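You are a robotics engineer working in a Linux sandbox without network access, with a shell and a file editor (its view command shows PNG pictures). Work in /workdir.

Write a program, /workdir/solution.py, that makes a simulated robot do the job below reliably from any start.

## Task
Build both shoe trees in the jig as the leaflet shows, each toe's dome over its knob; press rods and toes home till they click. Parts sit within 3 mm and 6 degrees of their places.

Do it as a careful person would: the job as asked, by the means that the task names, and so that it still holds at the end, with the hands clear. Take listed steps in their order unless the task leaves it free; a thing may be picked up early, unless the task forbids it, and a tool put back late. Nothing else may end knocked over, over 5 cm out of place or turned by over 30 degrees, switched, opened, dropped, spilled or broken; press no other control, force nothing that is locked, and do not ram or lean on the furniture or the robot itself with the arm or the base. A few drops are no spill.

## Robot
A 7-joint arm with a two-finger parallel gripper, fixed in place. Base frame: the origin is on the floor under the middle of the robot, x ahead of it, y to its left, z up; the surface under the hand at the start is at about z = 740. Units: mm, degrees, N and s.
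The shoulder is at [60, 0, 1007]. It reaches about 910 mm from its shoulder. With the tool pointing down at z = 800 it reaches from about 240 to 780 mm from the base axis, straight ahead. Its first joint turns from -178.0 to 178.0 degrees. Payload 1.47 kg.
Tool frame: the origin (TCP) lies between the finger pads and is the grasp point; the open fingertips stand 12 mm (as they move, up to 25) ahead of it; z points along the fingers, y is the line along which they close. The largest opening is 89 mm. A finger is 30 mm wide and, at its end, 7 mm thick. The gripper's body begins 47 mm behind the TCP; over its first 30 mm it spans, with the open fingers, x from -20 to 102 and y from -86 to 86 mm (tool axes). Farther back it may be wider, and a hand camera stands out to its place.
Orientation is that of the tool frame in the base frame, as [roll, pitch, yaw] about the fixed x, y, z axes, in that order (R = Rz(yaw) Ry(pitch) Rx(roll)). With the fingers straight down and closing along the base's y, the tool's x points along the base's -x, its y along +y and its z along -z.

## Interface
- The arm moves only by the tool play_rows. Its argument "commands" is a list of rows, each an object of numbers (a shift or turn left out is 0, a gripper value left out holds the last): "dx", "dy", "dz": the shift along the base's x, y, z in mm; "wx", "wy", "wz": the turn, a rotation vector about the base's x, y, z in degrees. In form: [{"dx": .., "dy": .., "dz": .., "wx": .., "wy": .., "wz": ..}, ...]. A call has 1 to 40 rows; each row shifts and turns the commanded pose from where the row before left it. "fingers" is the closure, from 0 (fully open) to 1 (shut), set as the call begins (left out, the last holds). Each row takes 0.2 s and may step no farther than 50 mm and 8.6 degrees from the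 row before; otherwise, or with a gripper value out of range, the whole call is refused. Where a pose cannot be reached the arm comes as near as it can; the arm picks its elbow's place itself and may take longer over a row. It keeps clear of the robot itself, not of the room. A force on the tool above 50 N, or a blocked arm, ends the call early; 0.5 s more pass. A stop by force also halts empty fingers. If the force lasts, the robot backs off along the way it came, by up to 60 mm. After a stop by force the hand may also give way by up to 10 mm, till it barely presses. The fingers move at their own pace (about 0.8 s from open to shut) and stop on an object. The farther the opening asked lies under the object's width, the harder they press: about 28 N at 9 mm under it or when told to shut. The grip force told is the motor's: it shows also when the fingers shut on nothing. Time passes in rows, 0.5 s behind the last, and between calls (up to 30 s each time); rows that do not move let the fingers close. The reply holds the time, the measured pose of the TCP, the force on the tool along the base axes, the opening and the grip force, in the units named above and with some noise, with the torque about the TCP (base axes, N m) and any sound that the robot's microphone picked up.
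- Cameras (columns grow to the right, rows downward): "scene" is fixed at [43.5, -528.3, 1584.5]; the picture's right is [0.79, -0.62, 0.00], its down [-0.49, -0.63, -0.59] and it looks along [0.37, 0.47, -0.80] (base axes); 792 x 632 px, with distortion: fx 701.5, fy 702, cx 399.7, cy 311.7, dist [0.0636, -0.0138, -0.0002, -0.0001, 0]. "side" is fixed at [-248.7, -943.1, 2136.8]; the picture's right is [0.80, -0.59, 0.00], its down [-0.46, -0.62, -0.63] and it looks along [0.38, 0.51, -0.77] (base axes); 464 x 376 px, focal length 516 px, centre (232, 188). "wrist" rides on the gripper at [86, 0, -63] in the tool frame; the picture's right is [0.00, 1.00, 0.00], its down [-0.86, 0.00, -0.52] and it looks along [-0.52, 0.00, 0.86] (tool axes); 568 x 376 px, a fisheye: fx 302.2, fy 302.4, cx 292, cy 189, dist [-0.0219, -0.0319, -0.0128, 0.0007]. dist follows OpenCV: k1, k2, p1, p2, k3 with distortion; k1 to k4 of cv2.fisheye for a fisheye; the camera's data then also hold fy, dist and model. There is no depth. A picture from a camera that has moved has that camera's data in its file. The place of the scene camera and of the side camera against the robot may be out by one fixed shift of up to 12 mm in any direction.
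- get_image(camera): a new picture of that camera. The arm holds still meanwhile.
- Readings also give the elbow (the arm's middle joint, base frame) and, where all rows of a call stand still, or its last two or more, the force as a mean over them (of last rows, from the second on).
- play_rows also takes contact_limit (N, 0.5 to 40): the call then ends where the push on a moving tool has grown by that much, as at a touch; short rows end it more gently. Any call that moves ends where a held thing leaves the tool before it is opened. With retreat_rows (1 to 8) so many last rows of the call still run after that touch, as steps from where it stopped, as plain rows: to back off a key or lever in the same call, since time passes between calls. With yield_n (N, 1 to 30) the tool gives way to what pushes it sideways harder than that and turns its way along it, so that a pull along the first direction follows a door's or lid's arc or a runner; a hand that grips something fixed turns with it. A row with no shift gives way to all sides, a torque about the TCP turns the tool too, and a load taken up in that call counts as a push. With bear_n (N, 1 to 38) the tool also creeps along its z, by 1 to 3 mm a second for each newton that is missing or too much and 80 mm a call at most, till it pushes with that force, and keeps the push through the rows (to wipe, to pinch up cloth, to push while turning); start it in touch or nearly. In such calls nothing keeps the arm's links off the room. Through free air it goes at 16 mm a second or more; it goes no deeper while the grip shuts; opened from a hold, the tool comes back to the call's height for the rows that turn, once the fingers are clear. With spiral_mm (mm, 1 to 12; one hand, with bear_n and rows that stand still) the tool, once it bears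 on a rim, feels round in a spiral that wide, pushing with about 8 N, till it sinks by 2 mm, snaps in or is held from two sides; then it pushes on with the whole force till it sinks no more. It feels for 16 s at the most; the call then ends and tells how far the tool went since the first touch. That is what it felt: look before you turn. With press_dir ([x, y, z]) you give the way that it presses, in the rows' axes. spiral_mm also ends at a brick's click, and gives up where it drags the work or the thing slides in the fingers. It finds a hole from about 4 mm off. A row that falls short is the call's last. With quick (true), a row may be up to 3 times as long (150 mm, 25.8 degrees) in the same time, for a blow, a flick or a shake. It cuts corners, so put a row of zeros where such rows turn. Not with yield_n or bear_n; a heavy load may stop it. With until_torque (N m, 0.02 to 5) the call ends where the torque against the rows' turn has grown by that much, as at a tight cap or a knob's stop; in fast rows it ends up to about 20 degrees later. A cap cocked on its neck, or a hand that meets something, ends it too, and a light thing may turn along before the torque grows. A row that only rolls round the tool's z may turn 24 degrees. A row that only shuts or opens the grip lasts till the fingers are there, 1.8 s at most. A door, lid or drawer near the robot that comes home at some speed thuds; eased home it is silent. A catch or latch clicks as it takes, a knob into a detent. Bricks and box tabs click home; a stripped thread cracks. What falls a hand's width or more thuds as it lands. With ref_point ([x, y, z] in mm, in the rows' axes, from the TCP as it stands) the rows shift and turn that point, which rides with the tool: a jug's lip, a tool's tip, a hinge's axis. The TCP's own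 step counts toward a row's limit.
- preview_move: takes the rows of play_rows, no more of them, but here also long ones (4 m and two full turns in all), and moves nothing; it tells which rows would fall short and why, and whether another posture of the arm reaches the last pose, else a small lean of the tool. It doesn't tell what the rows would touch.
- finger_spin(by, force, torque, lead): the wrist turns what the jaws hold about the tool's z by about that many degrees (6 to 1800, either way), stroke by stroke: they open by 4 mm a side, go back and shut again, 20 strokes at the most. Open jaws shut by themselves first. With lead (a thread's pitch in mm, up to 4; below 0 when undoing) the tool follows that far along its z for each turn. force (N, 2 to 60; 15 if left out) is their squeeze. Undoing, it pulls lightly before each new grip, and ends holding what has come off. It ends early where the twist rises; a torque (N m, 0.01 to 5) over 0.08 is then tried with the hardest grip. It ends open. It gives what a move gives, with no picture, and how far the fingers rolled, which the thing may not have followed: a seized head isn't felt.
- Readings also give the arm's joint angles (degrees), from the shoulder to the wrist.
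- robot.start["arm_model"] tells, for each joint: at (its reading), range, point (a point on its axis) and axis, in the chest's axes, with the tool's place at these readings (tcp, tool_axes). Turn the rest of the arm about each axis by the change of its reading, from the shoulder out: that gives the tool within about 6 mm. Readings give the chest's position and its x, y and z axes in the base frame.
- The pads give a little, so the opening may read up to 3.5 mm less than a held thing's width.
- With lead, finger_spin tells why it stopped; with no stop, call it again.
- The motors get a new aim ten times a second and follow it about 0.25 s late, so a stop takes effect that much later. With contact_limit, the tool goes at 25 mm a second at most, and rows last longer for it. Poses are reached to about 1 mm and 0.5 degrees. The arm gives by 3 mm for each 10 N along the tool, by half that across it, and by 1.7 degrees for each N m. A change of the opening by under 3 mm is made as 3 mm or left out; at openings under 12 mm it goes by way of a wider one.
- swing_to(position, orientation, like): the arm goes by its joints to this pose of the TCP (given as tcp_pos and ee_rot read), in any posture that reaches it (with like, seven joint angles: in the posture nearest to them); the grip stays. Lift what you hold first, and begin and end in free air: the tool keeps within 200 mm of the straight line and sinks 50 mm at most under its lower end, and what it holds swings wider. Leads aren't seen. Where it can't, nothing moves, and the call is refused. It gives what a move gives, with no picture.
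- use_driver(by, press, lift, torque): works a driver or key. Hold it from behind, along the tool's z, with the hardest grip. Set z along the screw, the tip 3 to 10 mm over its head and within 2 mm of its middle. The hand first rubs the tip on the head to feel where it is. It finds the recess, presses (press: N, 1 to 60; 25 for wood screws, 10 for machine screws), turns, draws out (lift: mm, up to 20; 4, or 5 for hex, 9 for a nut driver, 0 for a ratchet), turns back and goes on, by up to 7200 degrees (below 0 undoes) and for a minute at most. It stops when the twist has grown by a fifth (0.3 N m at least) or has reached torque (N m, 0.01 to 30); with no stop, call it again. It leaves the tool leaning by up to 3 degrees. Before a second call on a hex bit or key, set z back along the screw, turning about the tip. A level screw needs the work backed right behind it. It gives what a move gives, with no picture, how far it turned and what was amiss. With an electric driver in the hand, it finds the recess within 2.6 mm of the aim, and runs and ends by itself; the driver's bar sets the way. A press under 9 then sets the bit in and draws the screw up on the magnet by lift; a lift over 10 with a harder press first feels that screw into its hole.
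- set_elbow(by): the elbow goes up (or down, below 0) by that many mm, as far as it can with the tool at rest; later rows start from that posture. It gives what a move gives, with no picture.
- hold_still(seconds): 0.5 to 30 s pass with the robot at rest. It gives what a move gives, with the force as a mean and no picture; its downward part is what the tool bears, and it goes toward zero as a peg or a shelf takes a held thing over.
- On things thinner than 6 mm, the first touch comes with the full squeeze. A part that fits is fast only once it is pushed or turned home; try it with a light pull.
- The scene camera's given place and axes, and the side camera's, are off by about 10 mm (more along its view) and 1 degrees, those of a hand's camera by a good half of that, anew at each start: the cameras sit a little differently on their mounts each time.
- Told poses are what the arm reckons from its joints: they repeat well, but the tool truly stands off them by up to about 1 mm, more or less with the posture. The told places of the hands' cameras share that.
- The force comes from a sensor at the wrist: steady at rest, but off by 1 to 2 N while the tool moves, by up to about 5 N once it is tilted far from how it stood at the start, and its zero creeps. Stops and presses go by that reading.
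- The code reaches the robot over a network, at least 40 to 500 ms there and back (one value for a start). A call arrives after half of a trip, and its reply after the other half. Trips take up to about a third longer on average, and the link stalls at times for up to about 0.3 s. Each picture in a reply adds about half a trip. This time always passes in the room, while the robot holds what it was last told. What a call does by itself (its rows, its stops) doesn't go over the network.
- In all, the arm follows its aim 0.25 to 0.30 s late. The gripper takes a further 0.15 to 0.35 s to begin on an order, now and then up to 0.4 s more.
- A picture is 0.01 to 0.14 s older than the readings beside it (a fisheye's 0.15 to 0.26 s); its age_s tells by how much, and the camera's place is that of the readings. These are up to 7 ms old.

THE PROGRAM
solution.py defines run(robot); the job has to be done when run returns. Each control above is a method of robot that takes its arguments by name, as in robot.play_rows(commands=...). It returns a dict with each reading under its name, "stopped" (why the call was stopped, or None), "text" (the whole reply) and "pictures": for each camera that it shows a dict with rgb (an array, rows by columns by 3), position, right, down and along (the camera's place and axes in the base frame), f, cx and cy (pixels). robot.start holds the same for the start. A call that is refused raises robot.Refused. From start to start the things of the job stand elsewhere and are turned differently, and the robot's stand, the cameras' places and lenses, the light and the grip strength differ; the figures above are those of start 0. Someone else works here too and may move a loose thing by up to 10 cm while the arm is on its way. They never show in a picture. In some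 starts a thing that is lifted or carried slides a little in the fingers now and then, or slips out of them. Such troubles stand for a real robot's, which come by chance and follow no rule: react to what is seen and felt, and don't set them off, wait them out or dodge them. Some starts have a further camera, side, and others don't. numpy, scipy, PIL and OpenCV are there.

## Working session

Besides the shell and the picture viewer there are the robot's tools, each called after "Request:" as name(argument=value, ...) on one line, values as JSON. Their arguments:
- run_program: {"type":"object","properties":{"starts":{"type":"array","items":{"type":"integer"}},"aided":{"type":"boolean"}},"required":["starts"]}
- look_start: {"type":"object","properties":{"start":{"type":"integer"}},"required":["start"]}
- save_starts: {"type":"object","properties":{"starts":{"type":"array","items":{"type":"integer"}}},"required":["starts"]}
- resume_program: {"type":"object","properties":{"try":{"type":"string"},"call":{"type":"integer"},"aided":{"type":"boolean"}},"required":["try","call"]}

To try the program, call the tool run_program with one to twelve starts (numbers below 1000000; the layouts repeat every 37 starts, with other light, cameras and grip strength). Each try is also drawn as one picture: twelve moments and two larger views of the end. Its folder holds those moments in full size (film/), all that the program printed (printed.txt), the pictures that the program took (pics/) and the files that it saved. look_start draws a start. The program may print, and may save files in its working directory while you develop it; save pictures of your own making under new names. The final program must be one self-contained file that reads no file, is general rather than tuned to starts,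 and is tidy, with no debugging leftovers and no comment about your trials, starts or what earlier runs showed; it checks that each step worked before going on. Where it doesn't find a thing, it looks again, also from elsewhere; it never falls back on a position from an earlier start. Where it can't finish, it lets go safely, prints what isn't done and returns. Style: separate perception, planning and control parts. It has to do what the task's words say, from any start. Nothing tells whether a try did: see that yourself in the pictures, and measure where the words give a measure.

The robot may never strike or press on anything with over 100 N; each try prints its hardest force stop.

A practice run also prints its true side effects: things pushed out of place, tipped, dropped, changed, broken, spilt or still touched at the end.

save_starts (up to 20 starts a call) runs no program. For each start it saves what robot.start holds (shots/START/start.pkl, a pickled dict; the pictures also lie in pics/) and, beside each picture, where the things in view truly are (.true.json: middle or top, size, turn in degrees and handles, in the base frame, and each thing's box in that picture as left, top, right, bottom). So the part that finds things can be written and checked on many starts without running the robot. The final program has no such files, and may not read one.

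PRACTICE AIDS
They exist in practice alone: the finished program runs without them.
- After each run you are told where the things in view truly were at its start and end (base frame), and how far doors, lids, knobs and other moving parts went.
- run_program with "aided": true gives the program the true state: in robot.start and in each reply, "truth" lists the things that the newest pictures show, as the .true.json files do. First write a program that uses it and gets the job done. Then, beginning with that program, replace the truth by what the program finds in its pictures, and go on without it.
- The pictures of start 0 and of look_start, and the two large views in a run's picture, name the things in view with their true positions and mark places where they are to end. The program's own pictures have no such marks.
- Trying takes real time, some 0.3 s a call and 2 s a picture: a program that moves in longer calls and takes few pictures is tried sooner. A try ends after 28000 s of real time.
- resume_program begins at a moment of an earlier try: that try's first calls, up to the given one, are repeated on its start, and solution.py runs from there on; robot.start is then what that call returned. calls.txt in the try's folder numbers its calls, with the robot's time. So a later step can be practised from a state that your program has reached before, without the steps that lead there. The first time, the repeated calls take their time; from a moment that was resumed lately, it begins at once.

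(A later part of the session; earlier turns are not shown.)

```bash
cd /workdir && ls && wc -l src/*.py dev/*.py && cat src/a_base.py src/b_things.py
```

```text
dev
out
pics
runs
shots
solution.py
src
start0
    91 src/a_base.py
   193 src/b_things.py
   493 src/c_see.py
   516 src/d_plan.py
   131 src/e_control.py
   560 src/f_job.py
    16 dev/S.py
  1984 dev/_sol.py
    27 dev/audit.py
    35 dev/ba0.py
    15 dev/ba1.py
     6 dev/build.py
     6 dev/ed.py
    58 dev/fit1.py
    92 dev/lib.py
    70 dev/log.py
    13 dev/mont.py
    57 dev/shape.py
    18 dev/show.py
    12 dev/t_cal.py
    18 dev/t_carry.py
    20 dev/t_find.py
    19 dev/t_heel.py
    50 dev/t_jig.py
    27 dev/t_plan.py
    22 dev/t_refind.py
    18 dev/t_rod.py
    13 dev/t_shots.py
    14 dev/truth.py
    26 dev/x1.py
    29 dev/x2.py
   100 dev/x3.py
    11 dev/x_drag.py
    40 dev/x_drop.py
  4800 total
"""Builds a pair of shoe trees in their jig: heels, rods, springs, ferrules, toes.

Lengths are in mm, angles in degrees, forces in N. A pose is a 4 x 4 matrix in the base frame.
The parts of this file: geometry, the things' shapes, perception, planning, control, and last the job.
"""
import contextlib
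import functools
import itertools
from dataclasses import dataclass, field

import cv2
import numpy as np
from scipy.ndimage import gaussian_filter1d
from scipy.spatial import ConvexHull
from scipy.spatial.transform import Rotation

# ======================================================================================
# Geometry
# ======================================================================================

X, Y, Z = np.eye(3)


def unit(v):
    v = np.asarray(v, float)
    return v / (np.linalg.norm(v, axis=-1, keepdims=True) + 1e-12)


def wrap(angle):
    return (angle + 180.0) % 360.0 - 180.0


def frame(rotation=None, position=(0, 0, 0)):
    pose = np.eye(4)
    if rotation is not None:
        pose[:3, :3] = rotation
    pose[:3, 3] = position
    return pose


def shift(x=0.0, y=0.0, z=0.0):
    return frame(position=(x, y, z))


def turn(axis, angle=1.0):
    """The turn about an axis by its length times the angle."""
    return frame(cv2.Rodrigues(np.radians(np.asarray(axis, float) * angle))[0])


def nudge(step):
    """The pose made of a shift (first three numbers) and a rotation vector (last three)."""
    return shift(*step[:3]) @ turn(step[3:6])


def inverse(pose):
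    return frame(pose[:3, :3].T, -pose[:3, :3].T @ pose[:3, 3])


def apply(pose, points):
    return np.asarray(points, float) @ pose[:3, :3].T + pose[:3, 3]


def moved(pose, by):
    return shift(*by) @ pose


def turned_about(pose, point, rotation_vector):
    return shift(*point) @ turn(rotation_vector) @ shift(*-np.asarray(point)) @ pose


def rotation_between(start, end):
    """The rotation vector, in base axes, that turns one pose's axes into the other's."""
    return Rotation.from_matrix(end[:3, :3] @ start[:3, :3].T).as_rotvec(degrees=True)


def roll_pitch_yaw(pose):
    yaw = heading(pose[:, 0])
    rest = turn(Z, -yaw) @ pose
    return [float(heading(rest[1, 1:3] * (1, -1))), float(heading(rest[[0, 2], 0] * (1, -1))), float(yaw)]


def angle_between(a, b):
    return np.degrees(np.arccos(np.clip(unit(a) @ unit(b), -1, 1)))


def heading(vector):
    return np.degrees(np.arctan2(vector[1], vector[0]))


def distance(a, b):
    return np.linalg.norm(np.asarray(a, float) - b)


# ======================================================================================
# The things: their shapes, in their own frames
# ======================================================================================

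TABLE_Z = 740.0
HOLE_X = 14.0                  # the two holes of a heel or toe lie this far to either side
SOCKET_X = 75.0                # likewise the two sockets of the jig
ROD_LENGTH, SPRING_LENGTH, FERRULE_LENGTH = 109.0, 45.0, 12.0
HEEL_HEIGHT = 70.0
RACK_HEIGHT, PEG_HEIGHT = 28.0, 10.0
RACK_PLACES = (-60.0, -20.0, 20.0, 60.0)
RACK_ROW = 24.0
PLATE_HEIGHT, RIM_HEIGHT = 15.0, 49.2
LEAFLET_WIDTH, LEAFLET_HEIGHT, LEAFLET_LEAN = 424.0, 305.0, 28.0


def d_section(half_width, flat, dome, z, widest=0.29, count=40):
    """A D-shaped outline at height z, flat towards -y and domed towards +y."""
    t = np.arange(count) * 2 * np.pi / count
    power = np.where(np.sin(t) >= 0, 0.84, 0.41)
    x = np.sign(np.cos(t)) * np.abs(np.cos(t)) ** power
    y = widest + ((np.sin(t) >= 0) - widest) * np.abs(np.sin(t)) ** power
    return np.c_[half_width * x, flat + (dome - flat) * y, np.full(count, z)]


def circle(radius, z, count=20):
    t = np.arange(count) * 2 * np.pi / count
    return np.c_[radius * np.cos(t), radius * np.sin(t), np.full(count, z)]


def rectangle(half_x, half_y, z):
    return np.array([[half_x, half_y, z], [-half_x, half_y, z], [-half_x, -half_y, z], [half_x, -half_y, z]])


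def lathe(*profile):
    return np.vstack([circle(radius, z) for radius, z in profile])


@dataclass
class Marking:
    """A closed outline on a face, seen only from the side that the face's normal points to."""
    corners: np.ndarray
    normal: np.ndarray
    cue: str


@dataclass(eq=False)
class Shape:
    """What is known of a kind of thing: convex solids and markings to see, boxes to keep clear of."""
    name: str
    solids: list
    boxes: list
    markings: list = field(default_factory=list)
    colours: tuple = ()
    rests: dict = field(default_factory=dict)        # the ways it rests on a table
    steady: dict = field(default_factory=dict)       # those that it may be put down in, and at what cost
    round: bool = False
    rocking: float = 0.1       # by so many degrees it may be tilted from a way to rest
    toppled: float = 1.0       # the odds that it is not upright, where it is too far off to tell

    def __post_init__(self):
        self.points = np.vstack([points for points, _ in self.solids])
        self.centre = (self.solids[0][0].min(0) + self.solids[0][0].max(0)) / 2
        self.radius = np.linalg.norm(self.points - self.centre, axis=1).max()
        self.area = 0.8 * np.prod(np.sort(np.ptp(self.points, axis=0))[1:])

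    def freedom(self, pose):
        """How far a thing that rests about so may be shifted along, and turned about, the base's axes."""
        upright = abs(pose[2, 2]) > 0.95
        tilt = 0.1 if upright else self.rocking
        return 30, 30, 0.3 if upright or self.round else 0.8, tilt, tilt, 0.01 if upright and self.round else 30

    def turn_range(self, rest):
        """Through how many degrees about the vertical it takes up different places when it rests so."""
        return 360 if not self.round else 180 if rest == 'lying' else 1

    def resting(self, rest, x, y, yaw, level=TABLE_Z):
        """The pose in which the thing rests on a level with its centre over (x, y)."""
        pose = turn(Z, yaw) @ self.rests[rest] @ shift(*-self.centre)
        return moved(pose, (x, y, level - apply(pose, self.points)[:, 2].min()))

    def settled(self, pose):
        """The pose that the thing comes to rest in when it is let go on the table about so."""
        ups = [rest[2, :3] for rest in self.rests.values()]
        if self.round:
            ups = [unit(pose[2, :3] * (Z if abs(pose[2, 2]) > 0.7 else X + Y))]
        up = pose[:3, :3] @ max(ups, key=lambda up: pose[2, :3] @ up)
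        pose = turned_about(pose, apply(pose, self.centre), unit(np.cross(up, Z)) * angle_between(up, Z))
        return moved(pose, (TABLE_Z - apply(pose, self.points)[:, 2].min()) * Z)


def holes(z, normal):
    return [Marking(circle(3.75, z, 16) + side * HOLE_X * X, normal, 'dark') for side in (-1, 1)]


def make_heel():
    """Origin between the holes on top, +y towards the knob."""
    levels = ((-70, 17.8, -15.5, 15.8), (-66, 21.0, -18.3, 18.7), (-60, 23.6, -19.8, 21.8), (-50, 25.8, -20.7, 24.4),
              (-40, 26.9, -21.0, 25.9), (0, 27.0, -21.0, 26.0))
    body = np.vstack([d_section(half, flat, dome, z) for z, half, flat, dome in levels])
    knob = apply(shift(z=-14) @ turn(X, -90), lathe((2.8, 30.5), (6.5, 35.0), (6.5, 37.5), (4.5, 39.5)))
    rests = {'upright': np.eye(4), 'upside down': turn(X, 180), 'on its flat': turn(X, 90)}
    for roll, pitch in ((0, 20), (25, 18), (45, 9), (60, 0), (82, 0)):        # the knob props it up
        rests.update({f'rolled by {side}': turn(X, pitch - 90) @ turn(Z, side) for side in (-roll, roll)})
    steady = {'upright': 0, 'upside down': 0, 'on its flat': 0, 'rolled by -82': 2, 'rolled by 82': 2}
    return Shape('heel', [(body, 'wood'), (knob, 'brass')], [((-27, -21, -70), (27, 26, 0)), ((-7, 26, -21), (7, 40, -7))],
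                 holes(0, Z), ('wood', 'brass'), rests, steady, rocking=4.0)


def make_toe():
    """Origin between the holes in its foot, +y towards the dome, +z towards the tip."""
    levels = ((0, 38.9, -20.8, 25.9), (30, 38.9, -20.9, 25.6), (45, 38.9, -20.8, 23.3), (60, 37.9, -20.7, 20.0),
              (75, 35.9, -20.4, 16.2), (90, 32.4, -19.8, 12.2), (100, 29.3, -19.2, 9.2), (110, 24.6, -18.4, 5.8),
              (117, 19.9, -17.3, 2.7), (122, 14.8, -16.1, -0.3), (125, 9.6, -14.1, -3.4), (126, 6.8, -13.0, -5.4))
    body = np.vstack([d_section(half, flat, dome, z) for z, half, flat, dome in levels])

    def slot(x, y_low, y_high, normal):
        corners = [[x - 1.75, y_low, 45], [x + 1.75, y_low, 45], [x + 1.75, y_high, 85], [x - 1.75, y_high, 85]]
        return Marking(np.array(corners), unit(normal), 'dark')

    slots = [slot(x, -20.6, -19.5, -Y) for x in (-20, 20)]
    slots += [slot(x, 19.6, 9.2, (x / 45, 1, 0.26)) for x in (-20, 20)]
    rests = {'upright': np.eye(4), 'on its dome': turn(X, -103.5), 'on its sole': turn(X, 90)}
    return Shape('toe', [(body, 'wood')], [((-39, -21, 0), (39, 26, 70)), ((-36, -21, 70), (36, 17, 126))],
                 holes(0, -Z) + slots, ('wood',), rests, dict.fromkeys(rests, 0), rocking=2.0)


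def make_round(name, radius, length, bevel, cue, colours, toppled=1.0):
    """A turned part: origin in the middle, z along its axis."""
    half = length / 2
    body = lathe((radius - bevel, -half), (radius, bevel - half), (radius, half - bevel), (radius - bevel, half))
    steady = {'upright': 0, 'lying': 1} if half < 4 * radius else {'lying': 0}
    return Shape(name, [(body, cue)], [((-radius, -radius, -half), (radius, radius, half))], [], colours,
                 {'upright': np.eye(4), 'lying': turn(X, 90)}, steady, round=True, toppled=toppled)


def make_jig():
    """Origin on the table under its middle, +y towards the sockets' round sides."""
    plate = np.vstack([rectangle(129.6, 54.6, z) for z in (0, PLATE_HEIGHT)])
    sockets = [np.vstack([d_section(37, -31, 36.1, z, 0.36) for z in (PLATE_HEIGHT, RIM_HEIGHT)]) + x * X
               for x in (-SOCKET_X, SOCKET_X)]
    return Shape('jig', [(plate, 'green')] + [(socket, 'beige') for socket in sockets],
                 [(solid.min(0), solid.max(0)) for solid in (plate, *sockets)])


def make_rack():
    """Origin on the table under its middle, the springs' row towards +y."""
    block = np.vstack([rectangle(85, 45, z) for z in (0, RACK_HEIGHT)])
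    pegs = [((x - 3, RACK_ROW - 3, RACK_HEIGHT), (x + 3, RACK_ROW + 3, RACK_HEIGHT + PEG_HEIGHT)) for x in RACK_PLACES]
    return Shape('rack', [(block, 'beige')], [((-85, -45, 0), (85, 45, RACK_HEIGHT)), *pegs], [], ('beige',),
                 {'upright': np.eye(4)})


def make_leaflet():
    """Origin in the middle of its lower edge, z up along its face, +y out of its face."""
    half = LEAFLET_WIDTH / 2
    board = np.vstack([rectangle(half, 0.5, z) for z in (0, LEAFLET_HEIGHT)])
    return Shape('leaflet', [(board, 'paper')], [((-half - 5, -200, -5), (half + 5, 3, LEAFLET_HEIGHT + 10))])


HEEL, TOE, JIG, RACK, LEAFLET = make_heel(), make_toe(), make_jig(), make_rack(), make_leaflet()
ROD = make_round('rod', 3.5, ROD_LENGTH, 1.5, 'brass', ('brass',))
SPRING = make_round('spring', 6.8, SPRING_LENGTH, 0.5, 'any', ('grey', 'dark'))
FERRULE = make_round('ferrule', 8.0, FERRULE_LENGTH, 0.6, 'dark', ('dark', 'grey'), toppled=0.8)
PEDESTAL = Shape('pedestal', [(rectangle(1, 1, 0), 'any')], [((-150, -90, -600), (85, 90, 60))])


@dataclass(eq=False)
class Thing:
    shape: Shape
    pose: np.ndarray
    where: str = 'loose'       # or 'racked', 'built in', 'fixed'

    @property
    def centre(self):
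        return apply(self.pose, self.shape.centre)

    @property
    def solids(self):
        return [apply(self.pose, points) for points, _ in self.shape.solids]

    def top_over(self, point):
        """The point of the thing's upper side that lies over a point."""
        faces = ConvexHull(self.solids[0]).equations
        faces = faces[faces[:, 2] > 0.01]
        return np.r_[point[:2], (-(faces[:, :2] @ point[:2] + faces[:, 3]) / faces[:, 2]).min()]

    @property
    def boxes(self):
        """Each box as the pose of its middle and its half sizes."""
        return [(self.pose @ shift(*np.add(low, high) / 2), np.subtract(high, low) / 2) for low, high in self.shape.boxes]
```

```bash
cd /workdir && cat src/d_plan.py
```

```text
# ======================================================================================
# Planning
# ======================================================================================

class ArmModel:
    """The arm's kinematics, for many postures at once, with the elbow kept on top."""

    def __init__(self, start):
        model = start['arm_model']
        chest = frame(np.array(start['chest axes']).T, start['chest position'])
        self.zero = np.array(model['at'])
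        self.points = apply(chest, model['point'])
        self.axes = unit(np.array(model['axis']) @ chest[:3, :3].T)
        self.crosses = np.cross(np.eye(3), self.axes[:, None])
        self.tool = chest @ frame(Rotation.from_matrix(np.array(model['tool_axes']).T).as_matrix(), model['tcp'])
        self.shoulder = self.points[0]
        # Well inside the joints' ranges, short of the mast at the stand's back left, and of a stretched elbow.
        self.low, self.high = (np.array(model['range']) + (12, -12)).T
        self.high[0] = 100.0
        self.low[3], self.high[3] = 36.0, 168.0
        self.low[4], self.high[4] = -125.0, 125.0

    def forward(self, joints):
        """The tool's poses, and a point on and the direction of each joint's axis."""
        angles = np.radians(np.atleast_2d(joints) - self.zero)[..., None, None]
        turns = np.eye(3) + np.sin(angles) * self.crosses + (1 - np.cos(angles)) * (self.crosses @ self.crosses)
        link = np.tile(np.eye(4), (len(angles), 1, 1))
        points, axes = np.empty((2, len(angles), 7, 3))
        for k in range(7):
            points[:, k], axes[:, k] = link[:, :3, :3] @ self.points[k] + link[:, :3, 3], link[:, :3, :3] @ self.axes[k]
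            link[:, :3, :3] = link[:, :3, :3] @ turns[:, k]
            link[:, :3, 3] = points[:, k] - link[:, :3, :3] @ self.points[k]
        return link @ self.tool, points, axes

    def solve_near(self, poses, near):
        """Joint angles for the poses, next to the given ones; not a number where there are none."""
        joints, found = np.array(near, float), np.full((len(poses), 7), np.nan)
        joints[:, 2] = 0.0
        wrists = poses[:, :3, 3] - 247 * poses[:, :3, 2] - self.shoulder
        open_ = np.flatnonzero((np.linalg.norm(wrists, axis=1) < 725) & ~np.isnan(joints[:, 0]))
        for _ in range(25):
            if not len(open_):
                break
            reached, points, axes = self.forward(joints[open_])
            twist = Rotation.from_matrix(poses[open_, :3, :3] @ reached[:, :3, :3].swapaxes(1, 2)).as_rotvec()
            error = np.c_[(poses[open_] - reached)[:, :3, 3] / 300, twist]
            there = np.abs(error).max(1) < 5e-4
            found[open_[there]] = joints[open_[there]]
            slopes = np.concatenate([np.cross(axes, reached[:, None, :3, 3] - points) / 300, axes], 2)
            slopes[:, 2] = 0
            steps = (slopes @ np.linalg.solve(slopes.swapaxes(1, 2) @ slopes + 1e-4 * np.eye(6), error[..., None]))[..., 0]
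            joints[open_] += np.degrees(steps) / np.maximum(1.0, 2 * np.abs(steps).max(1, keepdims=True))
            joints[:, 3] = np.maximum(joints[:, 3], self.low[3] - 5)
            open_ = open_[~there]
        found[:, 6] = wrap(found[:, 6])
        found[np.any((found < self.low) | (found > self.high), axis=1)] = np.nan
        return found

    def solve(self, poses):
        """Joint angles for the poses; not a number where they are out of reach."""
        bearings = heading((poses[:, :3, 3] - 247 * poses[:, :3, 2] - self.shoulder).T)
        found = np.full((len(poses), 7), np.nan)
        for twist, bend in ((0, 60), (0, -30)):
            open_ = np.isnan(found[:, 0])
            near = np.tile([0.0, 20, 0, 110, twist, bend, 0], (open_.sum(), 1))
            near[:, 0] = bearings[open_]
            rest = self.forward(near)[0][:, :3, :3].swapaxes(1, 2) @ poses[open_, :3, :3]
            near[:, 6] = np.degrees(np.arctan2(rest[:, 1, 0] - rest[:, 0, 1], rest[:, 0, 0] + rest[:, 1, 1]))
            found[open_] = self.solve_near(poses[open_], near)
        return found

    def forearm(self, joints):
        """The centres of balls of 48 mm radius that fill the arm from its elbow to its wrist; both bulge to one side."""
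        _, points, axes = self.forward(joints)
        elbow, wrist, hinge, along, across = points[:, 3], points[:, 4], axes[:, 3], axes[:, 4], axes[:, 5]
        centres = [wrist - back * along for back in range(0, 271, 45)]
        centres += [wrist - back * along - out * across for back, out in ((0, 35), (0, 66), (45, 66), (90, 52), (130, 25))]
        centres += [wrist - 265 * along - 60 * hinge, elbow - 80 * hinge, elbow, points[:, 6] - 97 * axes[:, 6]]
        return np.stack(centres, 1)

    @staticmethod
    def strain(joints):
        """A cost for postures near the mast, a joint's end, a stretched elbow or a straight wrist."""
        _, _, _, elbow, twist, bend, roll = np.abs(joints).T
        excess = ((joints[:, 0] - 92) / 8, (roll - 120) / 30, (55 - elbow) / 15, (elbow - 152) / 15,
                  (20 - bend) / 8, (twist - 80) / 30)
        return np.maximum(excess, 0).sum(0)


def finger_balls(opening):
    """Balls (x, y, z, radius) in the tool frame that fill the fingers."""
    tip, inner = fingertip(opening), opening / 2
    balls = []
    for side in (-1, 1):
        balls += [(x, side * (inner + 3.5), tip - 2.0, 2.0) for x in (-13.5, 13.5)]
        balls += [(x, side * (inner + 3.5), tip - z, 3.5) for x in (-12, -4, 4, 12) for z in (3.5, 12)]
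        balls += [(x, side * (inner + 6.5), tip - z, 6.5) for x in (-9, 0, 9) for z in (22, 32)]
    return np.array(balls)


def body_balls(opening):
    """Likewise for the fingers' links, the gripper's body, the camera and the wrist."""
    tip, inner = fingertip(opening), opening / 2
    balls = [(0, 0, -135, 45), (0, 0, -175, 48), (0, 0, -215, 46), (0, 0, -260, 50), (88, 0, -68, 21), (60, 0, -98, 14)]
    for side in (-1, 1):
        balls += [(x, side * (inner + 11), tip - 45, 9) for x in (-7, 7)]
        balls += [(0, side * (inner + 28), tip - 60, 13), (0, side * (inner / 2 + 40), -80, 14), (0, side * 50, -165, 14)]
        balls += [(0, side * y, -67, 20) for y in (9, 28)] + [(0, side * 22, -100, 30)]
        balls += [(-50, side * 12, z, 19) for z in (-88, -120)]
    return np.array(balls, float)


def hand_balls(opening):
    return np.vstack([finger_balls(opening), body_balls(opening)])


def balls_of(shape, pose):
    """Balls that fill a shape at a pose."""
    low, high = shape.points.min(0), shape.points.max(0)
    radius = min(9.0, (high - low).min() / 2)
    lines = [np.linspace(a + radius, b - radius, int((b - a - radius) / 14) + 1) for a, b in zip(low, high)]
    centres = np.array(list(itertools.product(*lines)))
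    return np.c_[apply(pose, centres), np.full(len(centres), radius)]


class Obstacles:
    """The boxes of things, which the hand and what it holds keep clear of."""

    def __init__(self, things):
        self.boxes = [(pose, half[thing.shape.round:]) for thing in things for pose, half in thing.boxes]

    def gaps(self, centres, radii):
        """For each set of balls, the least room to a box, up to 30 mm."""
        least = np.full(len(centres), 30.0)
        middles = centres.mean(1)
        sizes = (np.linalg.norm(centres - middles[:, None], axis=2) + radii).max(1, initial=0)
        for pose, half in self.boxes:
            near = box_distance(middles, pose, half) < sizes + 30
            least[near] = np.minimum(least[near], (box_distance(centres[near], pose, half) - radii).min(1))
        return least

    def room(self, poses, balls):
        """For each pose of the tool, the room between balls in its frame and the boxes."""
        return self.gaps(balls[:, :3] @ poses[:, :3, :3].swapaxes(1, 2) + poses[:, None, :3, 3], balls[:, 3])

    def forearm_room(self, arm, joints):
        """Likewise for the forearm in each posture, less an allowance for the elbow, which wanders."""
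        centres = arm.forearm(joints)
        return np.minimum(self.gaps(centres, 48.0 + 14), centres[..., 2].min(1) - 48 - 14 - TABLE_Z)


def lowest(poses, balls):
    """For each pose of the tool, the height of the lowest point of balls in its frame."""
    return (poses[:, 2, :3] @ balls[:, :3].T - balls[:, 3]).min(1) + poses[:, 2, 3]


def box_distance(points, pose, half):
    """How far points lie outside a box; with only two half sizes, outside a cylinder."""
    local = np.abs((points - pose[:3, 3]) @ pose[:3, :3])
    excess = (local if len(half) == 3 else np.stack([np.hypot(local[..., 0], local[..., 1]), local[..., 2]], -1)) - half
    return np.linalg.norm(np.maximum(excess, 0), axis=-1) + np.minimum(excess.max(-1), 0)


ROOM = 22.0                    # the hand passes things at this distance


class Router:
    """Finds ways through free air."""

    def __init__(self, arm):
        self.arm = arm

    def raised(self, joints, height):
        """A posture with the tool turned alike but lifted to a height, drawn in or out as far as reach demands."""
        pose = self.arm.forward(joints)[0][0]
        if pose[2, 3] >= height:
            return joints
        inward = unit((self.arm.shoulder - pose[:3, 3]) * (1, 1, 0))
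        poses = np.array([moved(pose, (height - pose[2, 3]) * Z + pull * inward) for pull in (0, 20, 45, 80, 130, -40, -90)])
        found = self.arm.solve_near(poses, [joints] * len(poses))
        found = found[np.abs(found[:, 6] - joints[6]) < 90]
        return found[0] if len(found) else joints

    def skimming(self, start, goal, obstacles, balls, point, height):
        """Postures that take a point of the tool's frame straight across the table, as low as the things on it allow."""
        shares = np.linspace(0, 1, 81)[:, None]
        postures = start + shares * (goal - start)
        poses = self.arm.forward(postures)[0]
        path = poses[:, :3, :3] @ point + poses[:, :3, 3]
        poses[:, :3, 3] += (path[0] + shares * (path[-1] - path[0])) * (1, 1, 0) - path
        levels = TABLE_Z + height + 1 - lowest(poses, balls)
        for _ in range(60):
            levels += 6 * (obstacles.room(poses + np.multiply.outer(levels, shift(z=1) - np.eye(4)), balls) < ROOM + 5)
        levels[[0, -1]] = np.maximum(levels[[0, -1]], path[[0, -1], 2])
        levels = np.minimum(np.maximum.accumulate(levels), np.maximum.accumulate(levels[::-1])[::-1])
        levels = (levels - 2 * max(distance(path[0, :2], path[-1, :2]), 100) * np.abs(shares - shares.T)).max(1)
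        order = np.r_[[0] * 20, range(len(poses)), [-1] * 20]
        poses = poses[order]
        poses[:, 2, 3] += np.pad(levels, 20, 'linear_ramp', end_values=path[[0, -1], 2])
        return self.arm.solve_near(poses, postures[order])

    def is_clear(self, way, obstacles, balls, height):
        """Whether a way has room all along, and this height over the table; near its ends, no less than at them."""
        poses = self.arm.forward(way)[0]
        for room in ((lowest(poses, balls) - TABLE_Z) * ROOM / height, obstacles.room(poses, balls),
                     obstacles.forearm_room(self.arm, way) + 10):
            needed = [room[end] - 2 + np.linalg.norm(poses[:, :3, 3] - poses[end, :3, 3], axis=1) / 10 for end in (0, -1)]
            if room[-1] < 0 or np.any(room < np.minimum(ROOM, np.minimum(*needed))):
                return False
        return True

    def route(self, start, goal, obstacles, balls, carried=None):
        """Postures along the lowest clear way from one posture to another; None if there is none.

        A thing that is carried, given by its centre in the tool frame, goes straight and low, so that it cannot fall far.
        """
        over_table = 88 if carried is None else 55
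        if not self.is_clear(goal[None], obstacles, balls, over_table):
            return None
        if carried is not None:
            way = self.skimming(start, goal, obstacles, balls, carried, over_table)
            if np.all(np.abs(np.diff(way, axis=0)) < 8) and self.is_clear(way, obstacles, balls, over_table):
                return way
        heights = (750, 820, 850, 880, 915, 955, 1000, 1050, 1110, 1190, 1280)
        leaving, arriving = ({height: self.raised(end, height) for height in heights} for end in (start, goal))
        overhead = np.array([(start[0] + goal[0]) / 2, -5, 0, 95, 0, 85, (start[6] + goal[6]) / 2])
        pairs = sorted(itertools.product(heights, heights), key=lambda pair: sum(pair) + 0.3 * max(pair))
        tried = set()
        for detour, (first, last) in itertools.product(([], [overhead]), pairs):
            stations = np.array([start, leaving[first], *detour, arriving[last], goal])
            if stations.tobytes() not in tried:
                tried.add(stations.tobytes())
                way = np.vstack([np.linspace(a, b, 2 + int(np.abs(a - b).max() / 1.5)) for a, b in zip(stations, stations[1:])])
                if self.is_clear(way, obstacles, balls, over_table):
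                    return way
        return None


def tool_down(yaw, lean=0.0):
    """The tool pointing down with its camera towards the yaw, and leaning its fingers that way by so much."""
    return turn(Z, yaw) @ turn(Y, -lean) @ turn(X, 180)


def looking_at(target, yaw, lean, range_):
    """The tool's pose that has a point in the middle of the hand camera's picture."""
    tool = tool_down(yaw, lean)
    return moved(tool, target - apply(tool @ MOUNT, (0, 0, range_)))


# ---- Grips, and how to get a thing from one pose to another with them ----------------

BACK_OFF = 75.0                # the hand comes and goes along its fingers, from this far back
REGRASP_COST = 3.0


@dataclass
class Grip:
    pose: np.ndarray           # the tool in the thing's frame
    width: float               # of the thing between the pads
    opening: float             # of the fingers as they come and go
    cost: float
    fits: bool = True          # whether the thing may be built in with this grip, or only handled


def grips_at(point, closing, leans, width, opening, depth, cost=0.0, aside=0.0, fits=True, both_ways=True):
    """Grips that have a point of the thing so deep between the pads, and so far aside towards their leading corner.

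    The pads close along the heading given; with no lean the fingers point along the thing's -z.
    """
    grips = []
    for yaw, lean in itertools.product((closing + 90, closing - 90)[:1 + both_ways], leans):
        tool = moved(tool_down(yaw, lean), point) @ shift(aside * np.sign(lean), 0, depth - fingertip(width))
        grips.append(Grip(tool, width, opening, cost + min(abs(lean), 45) / 40 * fits, fits))
    return grips


def end_grips(length, depth):
    """Grips on both ends of a short round part, to get it away from a wall that it lies along."""
    return [Grip(turn(Y, 90) @ grip.pose @ shift(aside), length, length + 12, 2.0, False)
            for grip in grips_at((0, 0, 0), 0, [0], length, length + 12, depth, both_ways=False) for aside in (-12, 0, 12)]


def either_side(*leans):
    return sorted({side * lean for lean in leans for side in (-1, 1)})


def leaves_room(shape, grip):
    """Whether the gripper's body stays clear of the thing that it holds."""
    balls = body_balls(grip.opening)
    return (np.linalg.norm(apply(grip.pose, balls[:, :3])[:, None] - shape.points, axis=2) - balls[:, 3:]).min() > 3


def make_grips():
    all_round = range(-180, 180, 15)
    slight, strong, square = either_side(0, 10, 20), either_side(30, 45), either_side(90)
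    heel = (grips_at((0, -4, -12), 0, slight + strong, 54, 72, 12)
            + grips_at((0, 9, -14), 90, slight + strong, 60.5, 78, 10, cost=1.5)
            + grips_at((0, -4, -32), 0, all_round, 54, 72, 10, cost=1.0, fits=False)
            + grips_at((0, 2.5, -42), 90, either_side(*range(60, 181, 15)), 46.5, 66, 10, cost=1.0, fits=False))
    for side in (-1, 1):
        heel += grips_at((-5.2 * side, 2.1, -40), 62 * side, either_side(*range(45, 136, 15)), 54.6, 72, 14, cost=1.5, fits=False)
    for grip in grips_at((0, 0, 0), 0, all_round, HEEL_HEIGHT, WIDE_OPEN, 5, cost=2.0, fits=False):
        grip.pose = shift(0, -1, -HEEL_HEIGHT / 2) @ turn(Y, 90) @ grip.pose
        heel.append(grip)
    toe = (grips_at((0, -8, 76), 0, slight, 74, WIDE_OPEN, 10)
           + grips_at((0, -7, 60), 0, strong, 76, WIDE_OPEN, 10)
           + grips_at((0, -2, 84), 90, slight, 37, 60, 14, cost=2.0, fits=False)
           + grips_at((0, -7, 55), 0, range(-180, 180, 10), 77, WIDE_OPEN, 10, cost=0.5, fits=False)
           + grips_at((0, -5, 55), 0, either_side(40, 50, 60, 70), 77, WIDE_OPEN, 7, cost=1.5, aside=-6, fits=False)
           + grips_at((0, 1, 45), 90, either_side(45, 60, 75), 45, 66, 14, cost=1.5, fits=False))
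    for roll in either_side(10, 17, 24, 30):
        rolled = grips_at((0, -7, 35), roll, either_side(*range(45, 136, 15)), 77, WIDE_OPEN, 9 + abs(roll) / 6, 1 + abs(roll) / 8, fits=False)
        toe += [grip for grip in rolled if grip.pose[1, 2] > 0]
    rod = grips_at((0, 0, 42), 0, slight + strong, 7, 20, 14, both_ways=False)
    for along, opening, cost in ((12, 20, 1.0), (12, 13, 2.0), (45, 13, 3.0)):
        rod += grips_at((0, 0, along), 0, [90], 7, opening, 2.1, cost, both_ways=False)
    for along, lean in itertools.product((-25, 0, 25), (-60, 60)):
        rod += grips_at((0, 0, along), 0, [lean], 7, 16, 2.3, 3.0, aside=-13.7, fits=False, both_ways=False)
    spring = (grips_at((0, 0, 12), 0, slight + strong, 13.6, 26, 10, both_ways=False)
              + grips_at((0, 0, 5), 0, square, 13.6, 26, 4.5, cost=1.0, both_ways=False)
              + grips_at((0, 0, 3), 0, either_side(60), 13.6, 22, 4.6, cost=1.5, aside=-12.2, both_ways=False)
              + grips_at((0, 0, 3), 0, either_side(45), 13.6, 22, 3.9, cost=2.0, aside=-11.1, both_ways=False)
              + end_grips(SPRING_LENGTH, 4.5))
    ferrule = (grips_at((0, 0, 0), 0, [0], 16, 28, 4.3, both_ways=False)
               + grips_at((0, 0, 0), 0, square, 16, 28, 6, cost=1.5, both_ways=False)
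               + end_grips(FERRULE_LENGTH, 5.5))
    for lean, aside, depth in ((10, 6, 2.8), (20, 8, 2.0), (45, 11, 2.2), (45, -10.3, 4.7), (60, -11.4, 5.5)):
        ferrule += grips_at((0, 0, 0), 0, either_side(lean), 16, 28 - 4 * (aside < 0), depth, lean / 40, aside, both_ways=False)
    return {shape: [grip for grip in grips if leaves_room(shape, grip)]
            for shape, grips in ((HEEL, heel), (TOE, toe), (ROD, rod), (SPRING, spring), (FERRULE, ferrule))}


GRIPS = make_grips()


def alike_poses(shape, pose):
    """The poses in which a shape fills the same place."""
    if not shape.round:
        return pose[None]
    across = np.cross(pose[:3, 2], Z)
    if np.linalg.norm(across) > 0.5:
        pose = pose @ turn(Z, heading(across @ pose[:3, :3]))
    return np.array([pose @ turn(X, flip) @ turn(Z, spin) for flip in (0, 180) for spin in range(0, 360, 15)])


@dataclass
class Transfer:
    """The next move for a thing: the tool's pose that takes it, the grip, and whether that grip can build it in."""
    tool: np.ndarray
    grip: Grip
    final: bool
    cost: float


@dataclass
class Drag:
    tool: np.ndarray
    pull: np.ndarray
    raking: bool


class Planner:
    """Chooses grips, and places to put a thing down for a new grip, among the things as they stand."""

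    def __init__(self, arm, obstacles, table, failed):
        """The last are poses of the tool that have not worked out, and are to be avoided."""
        self.arm, self.obstacles, self.table, self.failed = arm, obstacles, table, failed

    def tool_costs(self, tools, width, opening, rise):
        """What it costs to take or leave a thing with the tool at each pose; infinite where it cannot be done."""
        costs = np.full(len(tools), np.inf)
        fingers, body = np.vstack([finger_balls(width), finger_balls(opening)]), body_balls(opening)
        left = np.flatnonzero((tools[:, 2, 2] < 0.1) & (lowest(tools, fingers) > TABLE_Z + 0.9)
                              & (lowest(tools, body) > TABLE_Z + 8))
        joints = self.arm.solve(tools[left])
        postures = np.array([joints] + [self.arm.solve_near(stations, joints)
                                        for stations in (tools[left] @ shift(z=-BACK_OFF), shift(z=rise) @ tools[left])])
        reached = np.all(np.abs(postures - joints) < 45, axis=(0, 2))
        left, postures = left[reached], postures[:, reached]
        strain = np.max([self.arm.strain(joints) for joints in postures], axis=0)
        room = np.min([self.obstacles.forearm_room(self.arm, joints) for joints in postures], axis=0)
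        for way in ([tools[left] @ shift(z=-back) for back in np.linspace(0, BACK_OFF, 4)]
                    + [shift(z=up) @ tools[left] for up in (rise / 2, rise)]):
            room = np.minimum.reduce([room, self.obstacles.room(way, fingers), self.obstacles.room(way, body) - 3])
        tight = np.minimum(room, lowest(tools[left], body) - TABLE_Z - 5)
        costs[left] = np.where(room > 0.9, strain + np.interp(tight, (1, 2, 12), (4, 2, 0)) + (1 + tools[left, 2, 2]), np.inf)
        for tool in self.failed:
            turned_alike = np.abs((tools * tool)[:, :3, 1:3].sum(1)).min(1) > 0.88
            costs += 3 * (turned_alike & (np.linalg.norm((tools - tool)[:, :3, 3], axis=1) < 25))
        return costs

    def grip_costs(self, poses, grips, rise):
        """The same for a thing at each pose (rows) and each grip (columns)."""
        costs = np.empty((len(poses), len(grips)))
        for size in {(grip.width, grip.opening) for grip in grips}:
            columns = [k for k, grip in enumerate(grips) if (grip.width, grip.opening) == size]
            tools = poses[:, None] @ np.array([grips[k].pose for k in columns])
            costs[:, columns] = self.tool_costs(tools.reshape(-1, 4, 4), *size, rise).reshape(len(poses), -1)
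        return costs

    def free_spots(self, shape, near, count=8):
        """Open places on the table within easy reach, each with a cost for a long way there and for the table's edge."""
        grid = np.mgrid[-700:701:25, -700:701:25].reshape(2, -1).T
        spots = np.c_[grid + self.arm.shoulder[:2], np.full(len(grid), TABLE_Z + 10)]
        reach = np.linalg.norm(grid, axis=1)
        edge = np.array([inside_by(self.table, spot) for spot in spots])
        room = np.min([box_distance(spots, *box) for box in self.obstacles.boxes], axis=0)
        costs = (np.maximum(0, 200 - edge) / 45) ** 2 + np.linalg.norm((spots - near)[:, :2], axis=1) / 200
        merit = np.minimum(room, 140) - np.abs(reach - 520) / 4 - 15 * costs
        merit[(room < shape.radius + 10) | (edge < shape.radius + 15) | (reach < 330) | (reach > 700)] = -np.inf
        chosen = []
        while len(chosen) < count and np.isfinite(merit.max()):
            chosen.append((spots[merit.argmax()], costs[merit.argmax()]))
            merit[np.linalg.norm(spots - chosen[-1][0], axis=1) < 70] = -np.inf
        return chosen

    def places(self, shape, near, rests, yaw_step):
        """Poses for a thing at the open places, and their costs."""
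        ways = [(rest, yaw) for rest in rests for yaw in range(0, shape.turn_range(rest), yaw_step)]
        choices = list(itertools.product(self.free_spots(shape, near), ways))
        return ([shape.resting(rest, *spot[:2], yaw) for (spot, _), (rest, yaw) in choices],
                np.array([cost + shape.steady.get(rest, 10) for (_, cost), (rest, _) in choices]))

    def fitting_costs(self, shape, goal, rise):
        grips = GRIPS[shape]
        costs = self.grip_costs(alike_poses(shape, goal), grips, rise).min(0)
        return np.where([grip.fits for grip in grips], costs, np.inf)

    def stopovers(self, shape, near, fitting):
        """Poses to put a thing down in, the cost of finishing from each, and that of finishing with each grip."""
        poses, reaching = self.places(shape, near, shape.steady, 20)
        if not poses:
            return poses, reaching, fitting
        alike = np.array([alike_poses(shape, pose) for pose in poses])
        costs = self.grip_costs(alike.reshape(-1, 4, 4), GRIPS[shape], 30).reshape(*alike.shape[:2], -1).min(1)
        own, holding = np.array([grip.cost for grip in GRIPS[shape]]), fitting
        for _ in range(3):
            standing = (costs + own + holding).min(1) + REGRASP_COST + reaching
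            holding = np.minimum(fitting, (costs + standing[:, None]).min(0))
        return poses, standing, holding

    def transfer(self, thing, lift, goal, rise):
        """The best way to take up a thing that is to go to the goal; None if there is none."""
        grips, poses = GRIPS[thing.shape], alike_poses(thing.shape, thing.pose)
        taking = self.grip_costs(poses, grips, lift) + [grip.cost for grip in grips]
        fitting = holding = self.fitting_costs(thing.shape, goal, rise)
        if (taking + fitting).min() > taking.min() + REGRASP_COST:
            holding = self.stopovers(thing.shape, thing.centre, fitting)[2]
        costs = taking + holding
        pose, grip = np.unravel_index(costs.argmin(), costs.shape)
        if np.isinf(costs[pose, grip]):
            return None
        return Transfer(poses[pose] @ grips[grip].pose, grips[grip], holding[grip] == fitting[grip], costs[pose, grip])

    def leaving(self, shape, held, grip, poses, rise):
        """For a thing held at a pose in the tool frame: the cost of leaving it at each pose, and the tool's pose."""
        tools = np.array([alike_poses(shape, pose) for pose in poses]) @ inverse(held)
        costs = self.tool_costs(tools.reshape(-1, 4, 4), grip.width, grip.opening, rise).reshape(len(poses), -1)
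        return costs.min(1), tools[np.arange(len(poses)), costs.argmin(1)]

    def setting_down(self, shape, held, grip, poses, costs):
        """The tool's pose that leaves a held thing at the best of the poses, which have their own costs; or None."""
        if not poses:
            return None
        efforts, tools = self.leaving(shape, held, grip, [moved(pose, 4 * Z) for pose in poses], 30)
        costs = efforts + np.minimum(costs, 50)
        return moved(tools[costs.argmin()], -4 * Z) if np.isfinite(costs.min()) else None

    def stopover(self, shape, held, grip, near, goal, rise):
        """The same where the thing is to be taken on to the goal with a new grip."""
        return self.setting_down(shape, held, grip, *self.stopovers(shape, near, self.fitting_costs(shape, goal, rise))[:2])

    def parking(self, shape, held, grip, near):
        """The same where it only has to be got rid of."""
        return self.setting_down(shape, held, grip, *self.places(shape, near, shape.rests if shape.round else shape.steady, 30))

    def pressing(self, point, tool):
        """The pose, turned little from the tool's, in which the shut fingertips rest on a point; or None."""
        tools = np.array([moved(tool_down(yaw, lean), point) @ shift(z=-fingertip(0))
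                          for yaw in range(0, 360, 15) for lean in (0, 8)])
        costs = self.tool_costs(tools, 0, 0, 20) + [np.linalg.norm(rotation_between(tool, other)) / 90 for other in tools]
        costs[1::2] += 2
        return tools[costs.argmin()] if np.isfinite(costs.min()) else None

    def dragging(self, thing):
        """For a thing that cannot be gripped where it is: a pull into the open, and the tool's pose to begin it in; or None.

        The fingertips press on the thing's top, or, where it would roll from under them, rake it along from behind.
        """
        shape, balls, axis = thing.shape, balls_of(thing.shape, np.eye(4)), thing.pose[:3, 2]
        rolls, height = shape.round and abs(axis[2]) < 0.7, thing.centre[2] - TABLE_Z
        pulls = np.array([length * turn(Z, heading(axis) + yaw)[:3, 0] for length in (30, 50, 80, 120)
                          for yaw in range(0, 360, 90 if rolls else 20)])
        ways = np.array([[moved(thing.pose, share * pull) for share in (0, 0.25, 0.5, 0.75, 1)] for pull in pulls])
        room = self.obstacles.room(ways.reshape(-1, 4, 4), balls).reshape(len(pulls), -1)
        costs = np.array([self.grip_costs(alike_poses(shape, way[-1])[::3], GRIPS[shape], 30).min() for way in ways])
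        costs = np.minimum(costs, 12) + np.abs(np.linalg.norm(pulls, axis=1) - 50) / 60 - room[:, -1] / 10
        costs += [np.maximum(0, distance(thing.centre + pull, self.arm.shoulder) - 720) / 30 for pull in pulls]
        for k in np.argsort(costs):
            pull, back = pulls[k], -unit(pulls[k])
            if room[k].min() < min(room[k, 0] - 1, 3) or inside_by(self.table, thing.centre + pull) < 70:
                continue
            raking = rolls and abs(back @ axis) < 0.5
            if raking:
                gap = 2 * height + 5
                point, pull, yaws = thing.centre + gap * back + (1.5 - height) * Z, pull - gap / 2 * back, [heading(back)]
            else:
                point, yaws = thing.top_over(thing.centre + 0.6 * height * back), range(0, 360, 15)
            tools = np.array([moved(tool_down(yaw, lean), point) @ shift(14 * (raking or lean > 0), 0, -fingertip(0))
                              for yaw in yaws for lean in (0, 20, 35, 50)])
            efforts = sum(self.tool_costs(shift(*share * pull) @ tools, 0, 0, 20) for share in (0, 0.5, 1))
            if np.isfinite(efforts.min()):
                return Drag(tools[efforts.argmin()], pull, raking)
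        return None
```

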